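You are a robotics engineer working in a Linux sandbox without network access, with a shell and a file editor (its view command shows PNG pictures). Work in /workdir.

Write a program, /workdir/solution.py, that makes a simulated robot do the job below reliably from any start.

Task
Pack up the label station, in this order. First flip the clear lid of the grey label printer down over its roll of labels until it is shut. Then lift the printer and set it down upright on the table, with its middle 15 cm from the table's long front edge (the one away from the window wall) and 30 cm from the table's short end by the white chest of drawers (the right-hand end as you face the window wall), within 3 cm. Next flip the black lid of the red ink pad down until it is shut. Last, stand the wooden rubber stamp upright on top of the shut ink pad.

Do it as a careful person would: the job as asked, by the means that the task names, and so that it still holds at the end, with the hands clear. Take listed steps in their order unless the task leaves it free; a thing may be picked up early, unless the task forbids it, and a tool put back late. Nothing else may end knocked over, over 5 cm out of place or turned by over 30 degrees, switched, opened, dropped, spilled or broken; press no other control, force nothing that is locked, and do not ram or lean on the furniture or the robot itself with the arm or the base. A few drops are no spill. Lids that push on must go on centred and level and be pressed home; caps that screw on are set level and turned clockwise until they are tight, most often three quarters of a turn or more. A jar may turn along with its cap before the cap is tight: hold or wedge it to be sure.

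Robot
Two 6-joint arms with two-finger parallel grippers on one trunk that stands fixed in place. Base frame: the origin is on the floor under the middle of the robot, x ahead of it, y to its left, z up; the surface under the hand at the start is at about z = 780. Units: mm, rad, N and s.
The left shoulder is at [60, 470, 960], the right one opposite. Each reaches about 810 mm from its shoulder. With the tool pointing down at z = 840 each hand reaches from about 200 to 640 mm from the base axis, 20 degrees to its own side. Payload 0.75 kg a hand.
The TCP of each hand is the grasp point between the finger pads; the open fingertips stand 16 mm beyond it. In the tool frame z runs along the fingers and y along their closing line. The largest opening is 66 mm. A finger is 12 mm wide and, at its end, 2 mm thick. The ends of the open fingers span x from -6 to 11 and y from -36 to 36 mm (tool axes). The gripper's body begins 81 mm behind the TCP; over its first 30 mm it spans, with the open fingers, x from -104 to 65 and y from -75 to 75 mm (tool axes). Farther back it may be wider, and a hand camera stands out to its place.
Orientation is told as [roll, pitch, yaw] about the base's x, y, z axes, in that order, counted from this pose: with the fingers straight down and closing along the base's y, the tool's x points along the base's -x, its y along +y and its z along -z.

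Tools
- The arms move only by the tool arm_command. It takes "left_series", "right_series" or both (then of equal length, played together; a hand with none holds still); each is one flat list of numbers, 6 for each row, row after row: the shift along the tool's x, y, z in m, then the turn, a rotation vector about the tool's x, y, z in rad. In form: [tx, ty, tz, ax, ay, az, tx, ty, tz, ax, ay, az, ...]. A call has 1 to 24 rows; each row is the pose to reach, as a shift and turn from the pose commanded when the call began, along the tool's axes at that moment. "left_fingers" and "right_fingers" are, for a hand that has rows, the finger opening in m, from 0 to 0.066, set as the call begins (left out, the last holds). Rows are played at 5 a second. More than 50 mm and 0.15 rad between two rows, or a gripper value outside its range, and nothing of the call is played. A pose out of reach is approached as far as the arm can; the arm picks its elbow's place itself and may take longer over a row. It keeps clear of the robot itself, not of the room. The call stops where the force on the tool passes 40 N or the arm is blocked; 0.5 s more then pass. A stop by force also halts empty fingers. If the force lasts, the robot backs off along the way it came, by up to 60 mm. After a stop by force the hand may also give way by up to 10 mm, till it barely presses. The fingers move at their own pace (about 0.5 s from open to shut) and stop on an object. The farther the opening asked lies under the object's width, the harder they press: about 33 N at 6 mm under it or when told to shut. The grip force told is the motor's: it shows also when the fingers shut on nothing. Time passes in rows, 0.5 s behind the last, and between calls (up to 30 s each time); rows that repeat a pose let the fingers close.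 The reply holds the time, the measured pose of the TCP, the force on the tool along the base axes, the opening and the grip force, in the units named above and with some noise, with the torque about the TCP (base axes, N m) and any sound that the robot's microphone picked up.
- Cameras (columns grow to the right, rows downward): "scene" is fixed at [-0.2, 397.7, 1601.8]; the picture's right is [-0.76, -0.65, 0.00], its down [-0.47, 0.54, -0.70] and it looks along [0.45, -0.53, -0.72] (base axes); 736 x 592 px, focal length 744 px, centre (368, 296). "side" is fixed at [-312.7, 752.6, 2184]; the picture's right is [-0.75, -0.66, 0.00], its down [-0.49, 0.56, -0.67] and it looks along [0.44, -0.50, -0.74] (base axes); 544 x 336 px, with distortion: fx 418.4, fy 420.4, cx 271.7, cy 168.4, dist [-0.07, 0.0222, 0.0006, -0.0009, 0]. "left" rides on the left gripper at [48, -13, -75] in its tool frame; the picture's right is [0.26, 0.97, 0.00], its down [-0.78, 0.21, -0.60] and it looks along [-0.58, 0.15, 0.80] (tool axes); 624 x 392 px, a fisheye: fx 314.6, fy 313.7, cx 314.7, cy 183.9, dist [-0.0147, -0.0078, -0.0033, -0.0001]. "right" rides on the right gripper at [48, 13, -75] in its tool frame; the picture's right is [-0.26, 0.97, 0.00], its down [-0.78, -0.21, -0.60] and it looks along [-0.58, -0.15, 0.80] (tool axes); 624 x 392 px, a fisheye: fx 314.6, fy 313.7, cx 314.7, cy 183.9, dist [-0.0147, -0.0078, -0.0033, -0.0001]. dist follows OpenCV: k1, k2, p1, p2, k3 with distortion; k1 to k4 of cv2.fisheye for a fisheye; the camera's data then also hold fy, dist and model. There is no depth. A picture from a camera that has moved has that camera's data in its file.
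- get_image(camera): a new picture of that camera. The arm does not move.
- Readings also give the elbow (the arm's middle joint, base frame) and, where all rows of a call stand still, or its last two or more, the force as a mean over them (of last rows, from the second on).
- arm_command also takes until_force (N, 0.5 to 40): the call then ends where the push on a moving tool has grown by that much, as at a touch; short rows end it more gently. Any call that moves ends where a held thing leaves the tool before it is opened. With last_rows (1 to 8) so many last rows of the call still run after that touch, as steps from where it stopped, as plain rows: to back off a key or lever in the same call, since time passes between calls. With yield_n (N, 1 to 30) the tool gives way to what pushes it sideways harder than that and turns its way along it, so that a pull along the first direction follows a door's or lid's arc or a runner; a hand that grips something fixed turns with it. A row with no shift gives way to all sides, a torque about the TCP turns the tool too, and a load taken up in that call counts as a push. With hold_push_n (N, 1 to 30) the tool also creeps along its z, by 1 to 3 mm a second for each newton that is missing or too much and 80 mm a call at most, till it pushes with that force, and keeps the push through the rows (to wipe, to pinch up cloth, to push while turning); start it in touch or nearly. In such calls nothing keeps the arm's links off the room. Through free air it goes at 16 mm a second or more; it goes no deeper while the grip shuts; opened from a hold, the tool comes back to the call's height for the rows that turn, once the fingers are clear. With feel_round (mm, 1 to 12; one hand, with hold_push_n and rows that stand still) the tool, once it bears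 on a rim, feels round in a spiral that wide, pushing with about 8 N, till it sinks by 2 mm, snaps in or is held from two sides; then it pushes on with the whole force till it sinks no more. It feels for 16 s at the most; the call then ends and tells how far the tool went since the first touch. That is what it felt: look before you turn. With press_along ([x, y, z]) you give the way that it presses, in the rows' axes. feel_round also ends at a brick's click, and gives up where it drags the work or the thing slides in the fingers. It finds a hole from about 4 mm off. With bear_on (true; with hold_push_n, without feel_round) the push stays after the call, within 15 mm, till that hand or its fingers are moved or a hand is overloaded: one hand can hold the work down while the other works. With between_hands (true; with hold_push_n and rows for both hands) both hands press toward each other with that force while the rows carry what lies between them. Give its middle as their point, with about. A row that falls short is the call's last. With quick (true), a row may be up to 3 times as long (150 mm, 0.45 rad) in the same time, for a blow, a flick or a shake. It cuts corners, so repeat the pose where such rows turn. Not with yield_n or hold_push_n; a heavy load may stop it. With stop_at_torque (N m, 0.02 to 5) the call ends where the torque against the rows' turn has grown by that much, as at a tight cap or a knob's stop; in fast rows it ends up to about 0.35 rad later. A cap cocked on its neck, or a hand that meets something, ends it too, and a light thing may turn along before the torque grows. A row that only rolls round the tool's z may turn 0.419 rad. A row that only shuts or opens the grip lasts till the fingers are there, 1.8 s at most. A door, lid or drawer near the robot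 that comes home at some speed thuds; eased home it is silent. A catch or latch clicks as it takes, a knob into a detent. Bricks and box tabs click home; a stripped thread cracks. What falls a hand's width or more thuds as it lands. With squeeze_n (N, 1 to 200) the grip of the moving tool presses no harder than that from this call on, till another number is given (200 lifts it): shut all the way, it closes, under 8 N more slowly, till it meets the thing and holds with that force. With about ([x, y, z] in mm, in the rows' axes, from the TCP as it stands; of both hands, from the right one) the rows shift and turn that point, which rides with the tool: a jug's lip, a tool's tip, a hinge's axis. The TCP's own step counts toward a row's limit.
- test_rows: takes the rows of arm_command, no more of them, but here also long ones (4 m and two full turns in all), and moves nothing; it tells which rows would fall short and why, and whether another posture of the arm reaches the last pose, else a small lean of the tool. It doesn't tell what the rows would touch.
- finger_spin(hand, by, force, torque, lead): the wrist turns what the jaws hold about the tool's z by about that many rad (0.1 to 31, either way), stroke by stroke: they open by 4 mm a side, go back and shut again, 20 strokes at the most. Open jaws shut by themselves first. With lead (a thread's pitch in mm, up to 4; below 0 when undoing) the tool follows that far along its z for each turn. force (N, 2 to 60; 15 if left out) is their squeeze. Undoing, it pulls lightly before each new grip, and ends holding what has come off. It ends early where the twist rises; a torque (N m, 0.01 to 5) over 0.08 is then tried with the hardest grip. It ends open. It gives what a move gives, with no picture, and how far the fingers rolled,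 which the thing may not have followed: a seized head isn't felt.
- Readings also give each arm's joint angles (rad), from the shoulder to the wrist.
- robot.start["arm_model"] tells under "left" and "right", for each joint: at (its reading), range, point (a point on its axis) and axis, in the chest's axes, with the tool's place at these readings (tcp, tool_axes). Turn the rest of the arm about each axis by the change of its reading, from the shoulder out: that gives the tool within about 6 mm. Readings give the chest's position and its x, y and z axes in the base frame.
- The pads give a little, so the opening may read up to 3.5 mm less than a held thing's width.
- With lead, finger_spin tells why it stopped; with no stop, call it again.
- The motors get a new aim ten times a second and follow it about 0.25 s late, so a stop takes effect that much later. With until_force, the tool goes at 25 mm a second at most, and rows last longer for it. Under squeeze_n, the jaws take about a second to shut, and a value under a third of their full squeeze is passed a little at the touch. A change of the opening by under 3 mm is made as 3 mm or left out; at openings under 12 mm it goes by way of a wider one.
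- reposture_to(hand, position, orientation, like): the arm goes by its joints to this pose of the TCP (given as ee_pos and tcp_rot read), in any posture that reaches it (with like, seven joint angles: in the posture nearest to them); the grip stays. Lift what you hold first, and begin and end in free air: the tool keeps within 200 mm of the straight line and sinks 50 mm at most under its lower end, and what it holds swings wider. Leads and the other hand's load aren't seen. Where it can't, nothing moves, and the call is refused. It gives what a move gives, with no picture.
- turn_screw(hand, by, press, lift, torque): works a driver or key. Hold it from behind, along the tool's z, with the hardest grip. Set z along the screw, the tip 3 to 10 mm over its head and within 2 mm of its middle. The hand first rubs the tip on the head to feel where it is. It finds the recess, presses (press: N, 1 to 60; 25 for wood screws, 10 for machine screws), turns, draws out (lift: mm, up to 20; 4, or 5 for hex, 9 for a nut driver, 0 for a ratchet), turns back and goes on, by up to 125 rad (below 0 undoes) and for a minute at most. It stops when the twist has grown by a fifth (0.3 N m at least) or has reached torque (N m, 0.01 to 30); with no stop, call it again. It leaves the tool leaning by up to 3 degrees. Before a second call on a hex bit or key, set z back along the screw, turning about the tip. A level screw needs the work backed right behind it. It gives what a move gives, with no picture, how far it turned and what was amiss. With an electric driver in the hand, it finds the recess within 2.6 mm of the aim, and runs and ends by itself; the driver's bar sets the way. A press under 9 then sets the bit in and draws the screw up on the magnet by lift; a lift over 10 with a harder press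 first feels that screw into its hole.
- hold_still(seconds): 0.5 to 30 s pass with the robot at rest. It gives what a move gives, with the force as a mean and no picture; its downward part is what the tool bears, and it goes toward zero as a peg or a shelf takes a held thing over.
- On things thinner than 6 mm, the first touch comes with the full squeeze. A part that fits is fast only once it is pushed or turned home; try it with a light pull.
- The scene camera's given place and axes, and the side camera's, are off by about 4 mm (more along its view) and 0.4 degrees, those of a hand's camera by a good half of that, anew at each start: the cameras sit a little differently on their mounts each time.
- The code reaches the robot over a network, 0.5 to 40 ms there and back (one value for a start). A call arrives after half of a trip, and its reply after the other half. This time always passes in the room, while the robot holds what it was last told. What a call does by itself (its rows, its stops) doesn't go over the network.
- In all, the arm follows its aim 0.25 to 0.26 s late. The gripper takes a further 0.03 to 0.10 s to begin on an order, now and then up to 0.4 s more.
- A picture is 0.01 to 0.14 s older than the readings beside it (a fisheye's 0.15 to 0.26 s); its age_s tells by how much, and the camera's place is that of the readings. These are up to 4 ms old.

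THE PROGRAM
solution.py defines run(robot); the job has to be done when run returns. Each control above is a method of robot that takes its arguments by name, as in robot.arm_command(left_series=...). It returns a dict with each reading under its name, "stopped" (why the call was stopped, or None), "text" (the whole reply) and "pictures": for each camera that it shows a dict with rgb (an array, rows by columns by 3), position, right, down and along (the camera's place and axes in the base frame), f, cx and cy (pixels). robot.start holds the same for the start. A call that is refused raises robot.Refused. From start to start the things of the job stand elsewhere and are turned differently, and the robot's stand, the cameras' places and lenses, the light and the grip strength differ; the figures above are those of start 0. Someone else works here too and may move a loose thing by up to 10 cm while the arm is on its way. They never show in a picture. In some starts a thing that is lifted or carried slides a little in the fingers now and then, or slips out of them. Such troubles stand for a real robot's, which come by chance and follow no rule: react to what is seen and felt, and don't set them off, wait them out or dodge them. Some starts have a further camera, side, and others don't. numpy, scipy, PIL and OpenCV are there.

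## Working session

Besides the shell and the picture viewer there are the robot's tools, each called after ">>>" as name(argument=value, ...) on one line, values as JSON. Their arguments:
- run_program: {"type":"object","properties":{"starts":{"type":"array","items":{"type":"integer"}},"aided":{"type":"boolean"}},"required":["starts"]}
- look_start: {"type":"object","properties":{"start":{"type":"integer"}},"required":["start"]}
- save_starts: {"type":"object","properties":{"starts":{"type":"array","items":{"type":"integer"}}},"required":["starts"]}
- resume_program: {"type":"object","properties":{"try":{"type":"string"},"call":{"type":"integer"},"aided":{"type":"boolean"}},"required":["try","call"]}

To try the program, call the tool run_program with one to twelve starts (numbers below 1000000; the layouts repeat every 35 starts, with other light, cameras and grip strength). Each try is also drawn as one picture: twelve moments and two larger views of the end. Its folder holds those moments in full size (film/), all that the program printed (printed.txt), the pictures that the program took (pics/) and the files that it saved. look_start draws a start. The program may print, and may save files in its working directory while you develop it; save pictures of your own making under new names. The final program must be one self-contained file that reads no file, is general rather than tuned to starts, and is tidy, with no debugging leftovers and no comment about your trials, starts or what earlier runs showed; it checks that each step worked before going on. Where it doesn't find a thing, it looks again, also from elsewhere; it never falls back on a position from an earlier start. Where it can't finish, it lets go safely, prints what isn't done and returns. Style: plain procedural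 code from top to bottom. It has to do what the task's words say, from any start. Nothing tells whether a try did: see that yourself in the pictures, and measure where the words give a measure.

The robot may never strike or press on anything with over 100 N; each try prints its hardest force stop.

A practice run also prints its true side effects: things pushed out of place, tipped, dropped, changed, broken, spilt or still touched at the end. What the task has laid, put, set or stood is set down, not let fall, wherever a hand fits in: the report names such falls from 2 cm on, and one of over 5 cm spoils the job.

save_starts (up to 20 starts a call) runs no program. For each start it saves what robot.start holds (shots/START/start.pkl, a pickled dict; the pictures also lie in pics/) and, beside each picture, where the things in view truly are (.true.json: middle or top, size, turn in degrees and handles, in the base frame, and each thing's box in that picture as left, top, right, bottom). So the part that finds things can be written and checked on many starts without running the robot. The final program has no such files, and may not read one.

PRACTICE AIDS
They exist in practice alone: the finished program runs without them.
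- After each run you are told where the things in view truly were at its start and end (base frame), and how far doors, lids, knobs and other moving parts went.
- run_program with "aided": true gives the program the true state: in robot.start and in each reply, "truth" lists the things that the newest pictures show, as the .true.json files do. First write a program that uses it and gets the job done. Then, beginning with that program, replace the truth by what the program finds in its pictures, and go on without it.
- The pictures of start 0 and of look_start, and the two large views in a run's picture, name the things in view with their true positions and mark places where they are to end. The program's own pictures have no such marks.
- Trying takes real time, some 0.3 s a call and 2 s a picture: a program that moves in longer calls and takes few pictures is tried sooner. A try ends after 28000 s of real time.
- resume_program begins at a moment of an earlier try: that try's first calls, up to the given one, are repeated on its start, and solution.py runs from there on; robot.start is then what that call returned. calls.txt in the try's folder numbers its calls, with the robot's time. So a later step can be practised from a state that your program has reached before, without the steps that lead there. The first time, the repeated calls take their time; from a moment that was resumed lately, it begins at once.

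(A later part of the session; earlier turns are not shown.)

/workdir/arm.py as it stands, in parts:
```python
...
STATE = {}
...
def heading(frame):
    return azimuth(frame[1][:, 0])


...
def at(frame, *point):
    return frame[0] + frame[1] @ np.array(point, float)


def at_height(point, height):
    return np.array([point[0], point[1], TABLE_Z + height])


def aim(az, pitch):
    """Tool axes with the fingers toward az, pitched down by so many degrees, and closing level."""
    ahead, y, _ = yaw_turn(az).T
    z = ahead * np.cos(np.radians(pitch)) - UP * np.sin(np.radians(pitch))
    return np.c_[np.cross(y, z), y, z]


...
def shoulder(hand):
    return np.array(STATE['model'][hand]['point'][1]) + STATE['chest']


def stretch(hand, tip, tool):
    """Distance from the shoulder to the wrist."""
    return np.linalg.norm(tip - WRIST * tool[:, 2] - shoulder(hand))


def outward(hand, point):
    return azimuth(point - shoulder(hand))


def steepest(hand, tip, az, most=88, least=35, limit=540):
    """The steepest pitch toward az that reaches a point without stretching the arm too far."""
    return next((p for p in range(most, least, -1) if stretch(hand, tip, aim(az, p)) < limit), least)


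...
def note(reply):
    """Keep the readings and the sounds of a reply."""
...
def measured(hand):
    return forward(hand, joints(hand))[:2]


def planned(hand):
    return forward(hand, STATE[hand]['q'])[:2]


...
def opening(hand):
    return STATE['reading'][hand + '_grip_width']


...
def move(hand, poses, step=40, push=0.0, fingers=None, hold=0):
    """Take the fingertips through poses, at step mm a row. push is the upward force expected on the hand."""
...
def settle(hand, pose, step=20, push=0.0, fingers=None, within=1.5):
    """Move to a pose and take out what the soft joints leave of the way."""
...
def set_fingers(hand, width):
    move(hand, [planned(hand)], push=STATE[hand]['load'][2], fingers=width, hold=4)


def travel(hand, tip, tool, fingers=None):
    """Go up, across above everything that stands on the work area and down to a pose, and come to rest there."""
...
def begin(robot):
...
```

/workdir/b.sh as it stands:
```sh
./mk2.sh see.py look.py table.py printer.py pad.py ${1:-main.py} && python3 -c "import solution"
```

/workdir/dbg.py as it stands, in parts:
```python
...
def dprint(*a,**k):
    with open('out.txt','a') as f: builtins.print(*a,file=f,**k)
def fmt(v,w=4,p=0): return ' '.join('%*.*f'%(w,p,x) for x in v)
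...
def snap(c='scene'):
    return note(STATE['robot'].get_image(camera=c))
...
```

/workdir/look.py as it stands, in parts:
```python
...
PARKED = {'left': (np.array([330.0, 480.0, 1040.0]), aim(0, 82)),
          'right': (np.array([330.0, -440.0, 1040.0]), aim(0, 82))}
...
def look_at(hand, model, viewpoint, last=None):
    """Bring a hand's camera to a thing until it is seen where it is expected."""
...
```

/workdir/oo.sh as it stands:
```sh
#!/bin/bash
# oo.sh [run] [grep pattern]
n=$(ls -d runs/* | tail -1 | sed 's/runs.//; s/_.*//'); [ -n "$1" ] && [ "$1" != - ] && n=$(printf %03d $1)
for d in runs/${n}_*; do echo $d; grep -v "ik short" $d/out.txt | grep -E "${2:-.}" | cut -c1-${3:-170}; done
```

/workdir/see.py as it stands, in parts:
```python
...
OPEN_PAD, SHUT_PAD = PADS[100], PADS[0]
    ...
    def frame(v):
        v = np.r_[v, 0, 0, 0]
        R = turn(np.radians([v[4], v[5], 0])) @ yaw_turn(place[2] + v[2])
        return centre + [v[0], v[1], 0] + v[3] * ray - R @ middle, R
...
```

View /workdir/v/a.png

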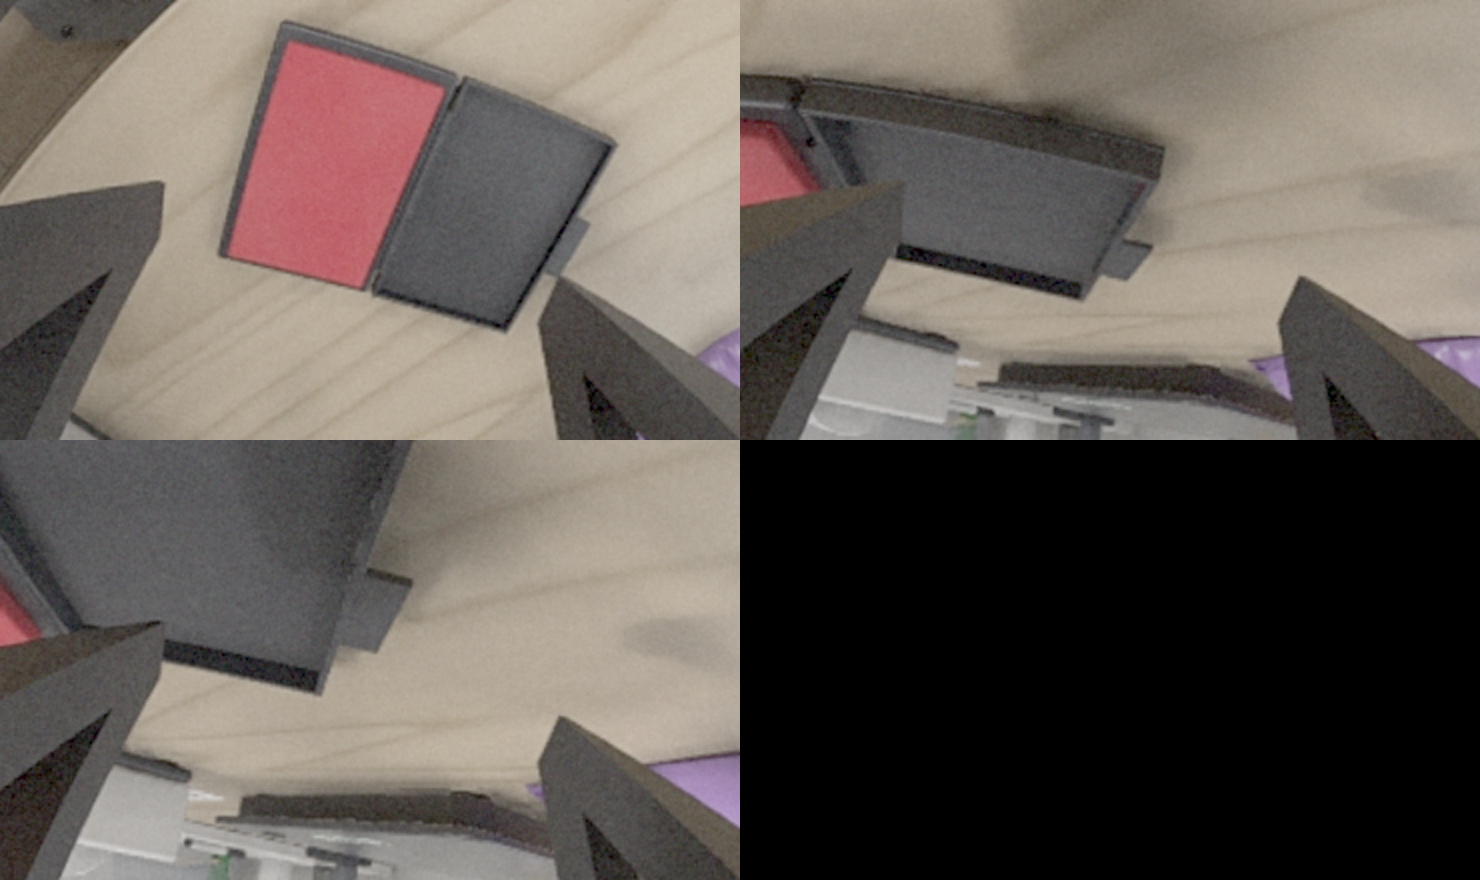

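```bash
cd /workdir && cat > m_p.py <<'E'
def show(tag,frame):
    T={t['name']:t for t in snap('left').get('truth',[])}
    if 'ink pad' not in T or 'ink pad lid' not in T: T.update({t['name']:t for t in snap('scene').get('truth',[])})
    p,l=T.get('ink pad'),T.get('ink pad lid')
    r=STATE['reading']
    dprint(tag,'tip',fmt(frame[1].T@(measured('left')[0]-frame[0])),'F',fmt(r['left_ft_force'],3),'w',opening('left'),'g',r['left_gripper_force'],'pad',p and fmt(frame[1].T@(np.array(p['centre'])-frame[0])),p and (p['yaw'],p['tilt']),'lid',l and l['now'])
def limit_squeeze(newtons):
    note(STATE['robot'].arm_command(left_series=[0.0] * 6, squeeze_n=newtons))
def raise_pad_lid(frame):
    tab = at(frame, 0, 113, 0)
    az = heading(frame) + 90 * np.sign(frame[1][:, 1] @ (tab - shoulder('left')))
    tool = aim(az, steepest('left', tab, az, 90, 55, 550))
    pose = lambda y, z: (at(frame, 0, y, z) + tool @ [-2.5, 0, 0], tool)
    dprint('rel',(az-outward('left',tab)+180)%360-180,'pitch',steepest('left', tab, az, 90, 55, 550),stretch('left',tab,tool))
    travel('left', *pose(126, 60), fingers=50)
    settle('left', pose(126, 5), 10, within=2); show('down',frame)
    move('left', [pose(111, 5)], 3); show('in',frame)
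    move('left', [pose(111, -3)], 2, hold=1); show('touch',frame)
    set_fingers('left', 0); show('shut',frame)
    arc = lambda a: pose(37 + 75 * np.cos(np.radians(a)), 5 + 75 * np.sin(np.radians(a)))
    move('left', [arc(2)], 3); show('lift',frame)
    limit_squeeze(3); show('light',frame)
    for a in range(10,91,20):
        move('left', [arc(a-10),arc(a)], 5); show('a%d'%a,frame)
    set_fingers('left', 50); limit_squeeze(200); show('open',frame)
    move('left', [(at_height(planned('left')[0], 125), tool)], 12); show('up',frame)
def run(robot):
    robot.start['pictures']={'scene':0}
    begin(robot)
    travel('left',*PARKED['left'],fingers=66)
    f = look_at('left', OPEN_PAD, pad_view)
    raise_pad_lid(f)
E
./b.sh m_p.py
```

```text
(no output)
```

>>> resume_program(try="056_start2", call=9, aided=true)

```text
start 2: the program ran to its end; ended at 56 s after 34 calls; force stops 0; side effects: ink pad was pushed out of place; picture: runs/076_start2/film.png
truly, at the start (base frame, mm): printer lid middle [559.0, -88.0, 890.0], turned to 105.0 degrees (shut 0.0, open 105.0); label printer middle [411.0, -88.0, 820.0], turned -90.0 degrees; sorting table top [656.0, 308.0, 780.0], turned -90.0 degrees; ink pad lid middle [363.0, 214.0, 822.0], turned to 100.3 degrees (shut 0.0, open 178.0); rubber stamp middle [272.0, 399.0, 819.0], turned -124.0 degrees; ink pad middle [323.0, 187.0, 787.0], turned -56.0 degrees; printer power switch middle [362.0, -48.0, 859.0], turned to -12.0 degrees (shut -12.0, open 12.0)
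truly, at the end (base frame, mm): printer lid middle [559.0, -88.0, 890.0], turned to 105.0 degrees (shut 0.0, open 105.0); label printer middle [411.0, -88.0, 820.0], turned -90.0 degrees; sorting table top [656.0, 308.0, 780.0], turned -90.0 degrees; ink pad lid middle [327.0, 185.0, 784.0], turned to 178.0 degrees (shut 0.0, open 178.0); rubber stamp middle [272.0, 399.0, 819.0], turned -124.0 degrees; ink pad middle [265.0, 147.0, 787.0], turned -58.0 degrees; printer power switch middle [362.0, -48.0, 859.0], turned to -12.0 degrees (shut -12.0, open 12.0); mailing bag middle [615.0, 291.0, 793.0], turned -164.0 degrees; label roll middle [455.0, -88.0, 828.0], turned 0.0 degrees; print key middle [363.0, -128.0, 858.0], slid to -0.0 (shut 0.0, open 3.0); printer lid latch middle [398.0, -133.0, 864.0], slid to -0.0 (shut 0.0, open 6.0); parcel scale tare button middle [605.0, -51.0, 809.0], slid to -0.0 (shut 0.0, open 2.0); parcel scale middle [720.0, 30.0, 794.0], turned -90.0 degrees; delivery card middle [580.0, -210.0, 780.0], turned -90.0 degrees
truly, parts that move: printer lid turns from 0 (shut) to 105 (open) degrees: 105 at the start, 105 to 105 on the way, 105 at the end; ink pad lid turns from 0 (shut) to 178 (open) degrees: 100.3 at the start, 100.3 to 178 on the way, 178 at the end; printer power switch turns from -12 (shut) to 12 (open) degrees: -12 at the start, -12 to -12 on the way, -12 at the end; printer lid latch slides from 0 (shut) to 6 (open) mm: -0 at the start, -0 to -0 on the way, -0 at the end; print key slides from 0 (shut) to 3 (open) mm: -0 at the start, -0 to -0 on the way, -0 at the end; parcel scale tare button slides from 0 (shut) to 2 (open) mm: -0 at the start, -0 to -0 on the way, -0 at the end
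```

```bash
cd /workdir && ./oo.sh - 'tip|rel|>>' 150
```

```text
runs/076_start2
rel 65.85680157190956 pitch 90 419.37385822217544
down tip   -1  130    5 F   2  -1   5 w 49.7 g 0.1 pad    0    3    7 (-56.0, 0) lid 178.0
in tip   -1  113    3 F  16  -8  -6 w 49.7 g 0.1 pad    1   -6    7 (-57.0, 1) lid 178.0
touch tip    0  114    2 F   3  -0  18 w 48.2 g 0.0 pad    1   -6    7 (-57.0, 1) lid 178.0
shut tip    2  114    1 F   4  -2  14 w 30.9 g 33.0 pad    1   -7    8 (-58.0, 2) lid 178.0
lift tip   -1  113    3 F  -0   0 -11 w 30.9 g 33.0 pad   -2   -8    9 (-58.0, 2) lid 178.0
light tip   -1  113    3 F  -1   0 -10 w 31.5 g 4.8 pad   -3   -7    7 (-58.0, 1) lid 178.0
a10 tip   -1  112   13 F  -1   1 -10 w 31.5 g 5.3 pad   -1   -8    7 (-58.0, 0) lid 171.0
a30 tip    1  104   39 F   9  -5  -9 w 31.6 g 5.5 pad    3  -12   14 (-57.0, 11) lid 172.8
a50 tip   -0   87   58 F  15  -9  -6 w 31.8 g 4.7 pad    2  -26   20 (-57.0, 21) lid 178.0
a70 tip   -0   64   71 F  14 -10  -7 w 31.8 g 3.8 pad    0  -44   22 (-57.0, 27) lid 178.0
a90 tip    0   38   74 F  14 -11  -5 w 31.8 g 4.5 pad    0  -67   23 (-57.0, 29) lid 178.0
open tip   -1   38   75 F   8  -8  -6 w 49.8 g 0.0 pad    1  -68    7 (-58.0, 0) lid 178.0
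up tip   -1   38  120 F  -0   1 -10 w 49.8 g 0.0 pad    1  -68    7 (-58.0, 0) lid 178.0
```

```bash
cd /workdir && ls && wc -l arm.py see.py look.py table.py printer.py pad.py main.py m_p.py && cat b.sh final.sh
```

```text
an.py
an2.py
an3.py
arm.py
b.sh
cal1.py
cal2.py
cal3.py
carry.py
chk.py
crop.py
ctl.py
dbg.py
dev.py
e1.py
e10.py
e11.py
e12.py
e13.py
e2.py
e3.py
e4.py
e5.py
e6.py
e7.py
e8.py
e9.py
ev1.py
ev2.py
ev3.py
final.py
final.sh
fm.py
fm2.py
fm3.py
head.txt
kin.py
lay.py
lid.py
look.py
m_latch.py
m_p.py
m_rel.py
main.py
mk.sh
mk2.sh
mont.py
mv.py
o.sh
old
oo.sh
p.py
pad.py
pics
plot.py
pm.py
pm2.py
printer.py
printer_dbg.py
rel.py
runs
see.py
shots
solution.py
start0
t1.py
t10.py
t11.py
t12.py
t13.py
t14.py
t15.py
t16.py
t17.py
t18.py
t19.py
t2.py
t20.py
t21.py
t22.py
t3.py
t4.py
t5.py
t6.py
t7.py
t8.py
t9.py
tab.py
table.py
v
vt.py
  276 arm.py
  253 see.py
  127 look.py
   60 table.py
  174 printer.py
  159 pad.py
   27 main.py
   32 m_p.py
 1108 total
./mk2.sh see.py look.py table.py printer.py pad.py ${1:-main.py} && python3 -c "import solution"
#!/bin/bash
cd /workdir; cat head.txt arm.py see.py look.py table.py printer.py pad.py main.py | grep -v '# DEV$' > final.py
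python3 -m pyflakes final.py 2>/dev/null; python3 -c "import final" && wc -l final.py
```

```bash
cd /workdir && cat head.txt arm.py pad.py main.py m_p.py
```

```text
"""Pack up the label station: shut the printer's lid, carry the printer to its place,
shut the ink pad's lid and stand the stamp on it. Lengths are in mm."""

import numpy as np
import cv2
from scipy.spatial.transform import Rotation

HANDS = ('left', 'right')
TABLE_Z = 780.0
UP = np.array([0.0, 0.0, 1.0])
LEVEL = np.array([1.0, 1.0, 0.0])
STATE = {}


class Unfinished(Exception):
    """A step cannot be completed."""


# ---------------------------------------------------------------- geometry
# A pose or frame is a pair (point, axes) in the base frame; a hand's point is between its fingertips.

def turn(vector):
    return Rotation.from_rotvec(vector).as_matrix()


def turn_between(a, b):
    return Rotation.from_matrix(b @ a.T).as_rotvec()


def yaw_turn(degrees):
    return turn([0, 0, np.radians(degrees)])


def azimuth(v):
    return np.degrees(np.arctan2(v[1], v[0]))


def heading(frame):
    return azimuth(frame[1][:, 0])


def unit(v):
    return v / np.linalg.norm(v)


def apart(a, b):
    """The level distance between two points."""
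    return np.linalg.norm((a - b)[:2])


def at(frame, *point):
    return frame[0] + frame[1] @ np.array(point, float)


def at_height(point, height):
    return np.array([point[0], point[1], TABLE_Z + height])


def aim(az, pitch):
    """Tool axes with the fingers toward az, pitched down by so many degrees, and closing level."""
    ahead, y, _ = yaw_turn(az).T
    z = ahead * np.cos(np.radians(pitch)) - UP * np.sin(np.radians(pitch))
    return np.c_[np.cross(y, z), y, z]


def between(a, b, step, swing=0.13):
    """Poses from a (left out) to b, at most step mm and swing rad apart."""
    w = turn_between(a[1], b[1])
    n = max(1, int(np.ceil(max(np.linalg.norm(b[0] - a[0]) / step, np.linalg.norm(w) / swing))))
    return [(a[0] + (b[0] - a[0]) * k / n, turn(w * k / n) @ a[1]) for k in range(1, n + 1)]


# ---------------------------------------------------------------- arm kinematics

JOINTS = [0, 1, 3, 4, 5, 6]
TOOL_DOWN = np.diag([-1.0, 1.0, -1.0])
TIP = 16.0
WRIST = 216.0
STIFFNESS = np.array([150.0, 140.0, 240.0, 75.0, 80.0, 60.0])
ZERO_DOUBT = np.radians([1.4, 0.5, 0.5, 2.5, 2.5, 3.5])


def forward(hand, q):
    """Fingertip point, tool axes, Jacobian at the fingertips and a point on each joint's axis."""
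    m = STATE['model'][hand]
    R, t = np.eye(3), STATE['chest']
    points, axes = [], []
    for i, angle in zip(JOINTS, q):
        a, p = unit(np.array(m['axis'][i])), np.array(m['point'][i])
        points.append(R @ p + t)
        axes.append(R @ a)
        step = turn(a * (angle - m['at'][i]))
        t = t + R @ (p - step @ p)
        R = R @ step
    u, _, vt = np.linalg.svd(R @ np.array(m['tool_axes']).T)
    tool = u @ vt
    tip = R @ np.array(m['tcp']) + t + TIP * tool[:, 2]
    points, axes = np.array(points), np.array(axes)
    return tip, tool, np.vstack([np.cross(axes, tip - points).T / 1000, axes.T]), points


def inverse(hand, tip, tool, q):
    """The joint angles near q that come closest to a pose."""
    low, high = np.array(STATE['model'][hand]['range'])[JOINTS].T
    weight = np.array([1, 1, 1, 0.3, 0.3, 0.3])
    for _ in range(80):
        p, R, J, _ = forward(hand, q)
        miss = np.r_[(tip - p) / 1000, turn_between(R, tool)] * weight
        if np.abs(miss).max() < 2e-5:
            break
        J = J * weight[:, None]
        d = np.linalg.solve(J.T @ J + 1e-5 * np.eye(6), J.T @ miss)
        q = np.clip(q + d * min(1, 0.2 / np.abs(d).max()), low, high)
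    return q


def shoulder(hand):
    return np.array(STATE['model'][hand]['point'][1]) + STATE['chest']


def stretch(hand, tip, tool):
    """Distance from the shoulder to the wrist."""
    return np.linalg.norm(tip - WRIST * tool[:, 2] - shoulder(hand))


def outward(hand, point):
    return azimuth(point - shoulder(hand))


def steepest(hand, tip, az, most=88, least=35, limit=540):
    """The steepest pitch toward az that reaches a point without stretching the arm too far."""
    return next((p for p in range(most, least, -1) if stretch(hand, tip, aim(az, p)) < limit), least)


# ---------------------------------------------------------------- moving the soft arms

def note(reply):
    """Keep the readings and the sounds of a reply."""
    if 'time' in reply:
        STATE['reading'] = reply
    STATE['heard'] += ' '.join(line for line in reply.get('text', '').split('\n') if line.startswith('heard'))
    dev_reply(reply)  # DEV
    return reply


def read_joints(hand):
    return np.array(STATE['reading'][hand + '_joint angles'])[JOINTS]


def read_pose(hand):
    r = STATE['reading']
    tool = Rotation.from_euler('xyz', r[hand + '_tcp_rot']).as_matrix() @ TOOL_DOWN
    return np.array(r[hand + '_ee_pos']) + TIP * tool[:, 2], tool


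def joints(hand):
    """The joint angles, corrected for what the hand's camera has shown of their zeros."""
    return read_joints(hand) + STATE[hand]['zero']


def measured(hand):
    return forward(hand, joints(hand))[:2]


def planned(hand):
    return forward(hand, STATE[hand]['q'])[:2]


def shortfall(hand):
    return planned(hand)[0] - measured(hand)[0]


def opening(hand):
    return STATE['reading'][hand + '_grip_width']


def restart_plan(hand):
    STATE[hand].update(command=read_pose(hand), q=joints(hand), way=np.zeros(6), load=np.zeros(3), trim=np.zeros(6))


def play(hand, rows, fingers):
    """Send commanded fingertip poses; returns why they were stopped, if they were."""
    for first in range(0, len(rows), 24):
        p, R = STATE[hand]['command']
        tcp = p - TIP * R[:, 2]
        call = {hand + '_series': [float(v) for t, T in rows[first:first + 24] for v in np.r_[
            R.T @ (t - TIP * T[:, 2] - tcp) / 1000, Rotation.from_matrix(R.T @ T).as_rotvec()]]}
        if fingers is not None:
            call[hand + '_fingers'] = fingers / 1000
        reply = note(STATE['robot'].arm_command(**call))
        if reply['stopped'] or 'out of reach' in reply['text']:
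            restart_plan(hand)
            return reply['stopped'] or 'out of reach'
        STATE[hand]['command'] = rows[first:first + 24][-1]
    return None


def command_for(hand, q, way):
    """The pose to command so that the joints come to rest at q despite sag, load and friction."""
    arm = STATE[hand]
    _, tool, J, points = forward(hand, q)
    lever = apart(points[4] + 100 * tool[:, 2], points[0])
    sag = np.array([0, 5.8e-5 * lever - 0.005, 0.0058, 0, 0, 0]) + J[:3].T @ arm['load'] / STIFFNESS
    friction = np.array([0.001, 3.7e-5 * lever, 0.0072, 0.002, 0.003, 0.003])
    return forward(hand, q - arm['zero'] - sag + friction * way - arm['trim'])[:2]


def by_turns(hand, before, q, way):
    """Commands that drive shoulder and elbow one after the other, the rising one first.
    Near full stretch their friction together would read as a force that stops the arm."""
    rising, sinking = (1, 2) if way[1] < 0 else (2, 1)
    stages = np.linspace(before, q, 2 + int(abs(q[1] - before[1]) / 0.014))
    rise, sink = way.copy(), way.copy()
    rise[sinking], sink[rising] = -0.4, 0.4
    commands = []
    for a, b in zip(stages, stages[1:]):
        commands += [command_for(hand, np.where(np.arange(6) == sinking, a, b), rise)] * 2
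        commands += [command_for(hand, b, sink)] * 2
    return commands


def move(hand, poses, step=40, push=0.0, fingers=None, hold=0):
    """Take the fingertips through poses, at step mm a row. push is the upward force expected on the hand."""
    arm = STATE[hand]
    line = [planned(hand)]
    for pose in poses:
        line += between(line[-1], pose, step)
    rows = [arm['command']]
    for pose, load in zip(line[1:], np.linspace(arm['load'], push * UP, len(line))[1:]):
        before, q = arm['q'], inverse(hand, *pose, arm['q'])
        way = np.clip(arm['way'] + (q - before) / 0.001, -1, 1)
        arm.update(q=q, way=way, load=load)
        strained = way[1] * way[2] < -0.5 and stretch(hand, *pose) > 568
        for command in by_turns(hand, before, q, way) if strained else [command_for(hand, q, way)]:
            rows += between(rows[-1], command, 45, 0.145)
    return play(hand, rows[1:] + rows[-1:] * hold, fingers)


def settle(hand, pose, step=20, push=0.0, fingers=None, within=1.5):
    """Move to a pose and take out what the soft joints leave of the way."""
    stopped = move(hand, [pose], step, push, fingers, hold=1)
    for _ in range(3):
        if stopped or np.linalg.norm(shortfall(hand)) < within:
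            break
        _, tool, J, _ = forward(hand, joints(hand))
        J = J * np.array([1, 1, 1, 0.15, 0.15, 0.15])[:, None]
        miss = np.r_[shortfall(hand) / 1000, 0.15 * turn_between(tool, planned(hand)[1])]
        STATE[hand]['trim'] -= 0.8 * np.linalg.solve(J.T @ J + 1e-4 * np.eye(6), J.T @ miss)
        stopped = move(hand, [pose], push=push, hold=1)
    return stopped


def set_fingers(hand, width):
    move(hand, [planned(hand)], push=STATE[hand]['load'][2], fingers=width, hold=4)


def travel(hand, tip, tool, fingers=None):
    """Go up, across above everything that stands on the work area and down to a pose, and come to rest there."""
    STATE[hand]['trim'] = np.zeros(6)
    for _ in range(3):
        here, held = planned(hand)
        top = STATE['clear height'] if apart(here, tip) > 60 else 0
        path = [(at_height(p, max(p[2] - TABLE_Z, top)), R) for p, R in ((here, held), (tip, tool))]
        if not move(hand, path + [(tip, tool)], fingers=fingers, hold=2):
            return
    raise Unfinished(f'the {hand} arm is stopped on its way')


def begin(robot):
    robot.start.setdefault('arm_model', pickle.loads(MODEL))  # DEV
    STATE.update(robot=robot, reading=robot.start, heard='', model=robot.start['arm_model'],
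                 chest=np.array(robot.start['chest position'], float))
    STATE['fixed cameras'] = [camera for camera in ('scene', 'side') if camera in robot.start['pictures']]
    STATE['clear height'] = 220
    dev_reply(robot.start)  # DEV
    for hand in HANDS:
        STATE[hand] = {'zero': np.zeros(6), 'doubt': np.diag(ZERO_DOUBT ** 2), 'seen': [],
                       'mount': np.zeros(3), 'mount fit': 0.2}
        restart_plan(hand)


# ---------------------------------------------------------------- the ink pad and the stamp
# The pad's frame has y running toward the hinge of its lid.

PAD_HALF = (54.0, 36.0)
KNOB_HEIGHT = 62.0
OVER_PAD = PAD_HEIGHT + 15
FINGERTIP_ROW = 100
SHUT_HAND = np.array([(0, 0, 0), (0, -40, -70), (0, 40, -70), (65, -50, -97), (65, 0, -97), (65, 50, -97)])


def pad_view(frame):
    return view_of('left', frame[0], 55, 150)


def stamp_view(frame):
    return view_of('left', frame[0], 25, 135)


def tool_for(path):
    az = outward('left', path[0])
    return aim(az, min(steepest('left', point, az) for point in path))


def stroke(path, step):
    """Come down with shut fingers, draw them along a path and lift them."""
    tool = tool_for(path)
    travel('left', at_height(path[0], 115), tool, fingers=0)
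    settle('left', (path[0], tool), 12, within=4)
    r1('down', 'left')  # DEV
    move('left', [(point, tool) for point in path[1:]], step)
    r1('pushed', 'left')  # DEV
    move('left', [(at_height(planned('left')[0], 115), tool)])


def flip_pad_lid(frame):
    """Push the lid over from behind, first high up and then low down.
    The fingers do not sink as they push, which would drag a leaning lid farther open."""
    stroke([at(frame, 0, y, z) for y, z in ((86, 62), (0, 62), (66, 36), (-20, 36))], 10)


def has_room(path, stamp):
    """Whether the hand reaches along a path and keeps clear of the stamp."""
    points = np.concatenate([tip + SHUT_HAND @ tool_for(path).T for tip in path])
    low = points[points[:, 2] < TABLE_Z + 90]
    return apart(path[0], shoulder('left')) < 670 and all(apart(point, stamp[0]) > 44 for point in low)


def nudge_pad(frame, place):
    """Push the shut pad a short way toward a place, square to one of its sides; tells if there was room to."""
    stamp = look_at('left', STAMP, stamp_view)
    sides = [(sign * frame[1][:, k], half) for k, half in enumerate(PAD_HALF) for sign in (1, -1)]
    for out, half in sorted(sides, key=lambda side: side[0] @ (place - frame[0])):
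        way = min(out @ (frame[0] - place), 30)
        path = [frame[0] + (half + gap) * out + 5 * UP for gap in (18, 5 - way, 15 - way)]
        if way > 10 and has_room(path, stamp):
            stroke(path, 5)
            return True
    return False


def put_pad_back(frame, place):
    """Bring the shut pad near to where it stood, if it has got away from there."""
    for _ in range(6):
        if apart(frame[0], place) < 38 or not nudge_pad(frame, place):
            break
        frame = look_at('left', SHUT_PAD, pad_view, frame)
    return frame


def shut_pad_lid():
    first = frame = look_at('left', OPEN_PAD, pad_view)
    for _ in range(3):
        flip_pad_lid(frame)
        frame = look_at('left', ANY_PAD, pad_view, frame)
        if STATE['last seen'] is SHUT_PAD:
            return put_pad_back(frame, first[0])
    raise Unfinished("the ink pad's lid does not shut")


def knob_pose(point, pitch, lift):
    """The hand's pose around the knob of a stamp that stands so many mm above a point on the table."""
    tool = aim(outward('left', point), pitch)
    return at_height(point, KNOB_HEIGHT + lift) + tool @ [-3.6, 0, 13], tool


def holds_knob():
    return 24 < opening('left') < 34


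def pinch_knob(point, pitch, lift):
    settle('left', knob_pose(point, pitch, lift + 40), fingers=66, within=3)
    settle('left', knob_pose(point, pitch, lift), 8, within=2)
    set_fingers('left', 0)
    r1('knob', 'left', (point, np.eye(3)))  # DEV
    return holds_knob()


def set_stamp_down(point, pitch, lift):
    move('left', [knob_pose(point, pitch, OVER_PAD)], 12)
    settle('left', knob_pose(point, pitch, lift + 8), 4, within=2)
    move('left', [knob_pose(point, pitch, lift - 4)], 2, hold=1)
    r1('set', 'left', (point, np.eye(3)))  # DEV


def pad_stays(pad):
    """Whether the hand's camera, looking past the held stamp, shows the pad where it was."""
    picture = take_picture('left')
    if not picture:
        return False
    dev_log('held', picture); LOG[-1]['pad'] = pad  # DEV
    colours = picture['colours']
    colours['black'][FINGERTIP_ROW:] = 0
    colours['black'][colours['orange'] > 0] = 0
    patch, lid = close_up(picture, pad[0], 130), dict(SHUT_PAD, around=[])
    was = np.r_[pad[0][:2], heading(pad)]
    place, _ = climb(lambda p: match(patch, lid['parts'], frame_of(p)) - np.sum((p - was) ** 2) / 30, was, (15, 15, 10))
    dprint('held', fmt(place - was), '%.2f' % quality(patch, lid, frame_of(place)))  # DEV
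    return apart(place, was) < 15 and quality(patch, lid, frame_of(place)) > 0.1


def carry_stamp(start, lift, pad, pitch, pad_is_sure):
    """Take the pinched stamp low over the table to the pad and lower it onto the lid.
    If the arm is stopped or the pad has been moved, the stamp goes back to where it stood."""
    way = (pad[0] - start) * LEVEL
    near = start + way * max(0, 1 - 125 / np.linalg.norm(way))
    short = pad[0] - 1.5 * (88 - pitch) * yaw_turn(outward('left', pad[0]))[:, 0]
    path = ((start, lift + 14), (near, lift + 14), (near, OVER_PAD), (short, OVER_PAD))
    stopped = move('left', [knob_pose(point, pitch, height) for point, height in path], step=12, hold=2)
    if not stopped and (pad_is_sure or pad_stays(pad)):
        set_stamp_down(pad[0], pitch, PAD_HEIGHT)
    elif holds_knob():
        set_stamp_down(start, pitch, lift)


def let_go_of_knob():
    set_fingers('left', 66)
    tip, tool = planned('left')
    move('left', [(at_height(tip, 130), tool)], 12)


def stand_stamp_on_pad(pad):
    stamp, on_pad, pad_is_sure = None, None, False
    for _ in range(5):
        model, lift = (STAMP_ON_PAD, PAD_HEIGHT) if on_pad else (STAMP, 0)
        stamp = look_at('left', model, stamp_view, on_pad or stamp)
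        pitch = min(steepest('left', at_height(p, KNOB_HEIGHT + 15), outward('left', p)) for p in (stamp[0], pad[0]))
        dprint('pitch', pitch)  # DEV
        if pinch_knob(stamp[0], pitch, lift):
            carry_stamp(stamp[0], lift, pad, pitch, pad_is_sure)
        let_go_of_knob()
        travel('left', *pad_view(pad), fingers=66)
        on_pad = sight('left', STAMP_ON_PAD, pad)
        if on_pad and apart(on_pad[0], pad[0]) < 22:
            return
        before, pad = pad, look_at('left', SHUT_PAD, pad_view, pad)
        pad_is_sure = apart(before[0], pad[0]) < 10
    raise Unfinished('the stamp does not get onto the ink pad')


# ---------------------------------------------------------------- the job

def run(robot):
    begin(robot)
    to_do = ["shut the printer's lid", 'put the printer in its place',
             "shut the ink pad's lid", 'stand the stamp on the ink pad']
    try:
        park('left')
        printer = shut_printer_lid()
        to_do.pop(0)
        move_printer(printer)
        to_do.pop(0)
        park('right')
        pad = shut_pad_lid()
        to_do.pop(0)
        stand_stamp_on_pad(pad)
        print('The label station is packed up.')
    except (Unfinished, robot.Refused) as reason:
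        print(f'Stopped because {reason}. Not done: {"; ".join(to_do)}.')
    for hand in HANDS:
        try:
            park(hand)
        except (Unfinished, robot.Refused) as reason:
            print(f'The {hand} hand is not drawn back because {reason}.')
    dprint('END', to_do); dev_save()  # DEV
def show(tag,frame):
    T={t['name']:t for t in snap('left').get('truth',[])}
    if 'ink pad' not in T or 'ink pad lid' not in T: T.update({t['name']:t for t in snap('scene').get('truth',[])})
    p,l=T.get('ink pad'),T.get('ink pad lid')
    r=STATE['reading']
    dprint(tag,'tip',fmt(frame[1].T@(measured('left')[0]-frame[0])),'F',fmt(r['left_ft_force'],3),'w',opening('left'),'g',r['left_gripper_force'],'pad',p and fmt(frame[1].T@(np.array(p['centre'])-frame[0])),p and (p['yaw'],p['tilt']),'lid',l and l['now'])
def limit_squeeze(newtons):
    note(STATE['robot'].arm_command(left_series=[0.0] * 6, squeeze_n=newtons))
def raise_pad_lid(frame):
    tab = at(frame, 0, 113, 0)
    az = heading(frame) + 90 * np.sign(frame[1][:, 1] @ (tab - shoulder('left')))
    tool = aim(az, steepest('left', tab, az, 90, 55, 550))
    pose = lambda y, z: (at(frame, 0, y, z) + tool @ [-2.5, 0, 0], tool)
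    dprint('rel',(az-outward('left',tab)+180)%360-180,'pitch',steepest('left', tab, az, 90, 55, 550),stretch('left',tab,tool))
    travel('left', *pose(126, 60), fingers=50)
    settle('left', pose(126, 5), 10, within=2); show('down',frame)
    move('left', [pose(111, 5)], 3); show('in',frame)
    move('left', [pose(111, -3)], 2, hold=1); show('touch',frame)
    set_fingers('left', 0); show('shut',frame)
    arc = lambda a: pose(37 + 75 * np.cos(np.radians(a)), 5 + 75 * np.sin(np.radians(a)))
    move('left', [arc(2)], 3); show('lift',frame)
    limit_squeeze(3); show('light',frame)
    for a in range(10,91,20):
        move('left', [arc(a-10),arc(a)], 5); show('a%d'%a,frame)
    set_fingers('left', 50); limit_squeeze(200); show('open',frame)
    move('left', [(at_height(planned('left')[0], 125), tool)], 12); show('up',frame)
def run(robot):
    robot.start['pictures']={'scene':0}
    begin(robot)
    travel('left',*PARKED['left'],fingers=66)
    f = look_at('left', OPEN_PAD, pad_view)
    raise_pad_lid(f)
```

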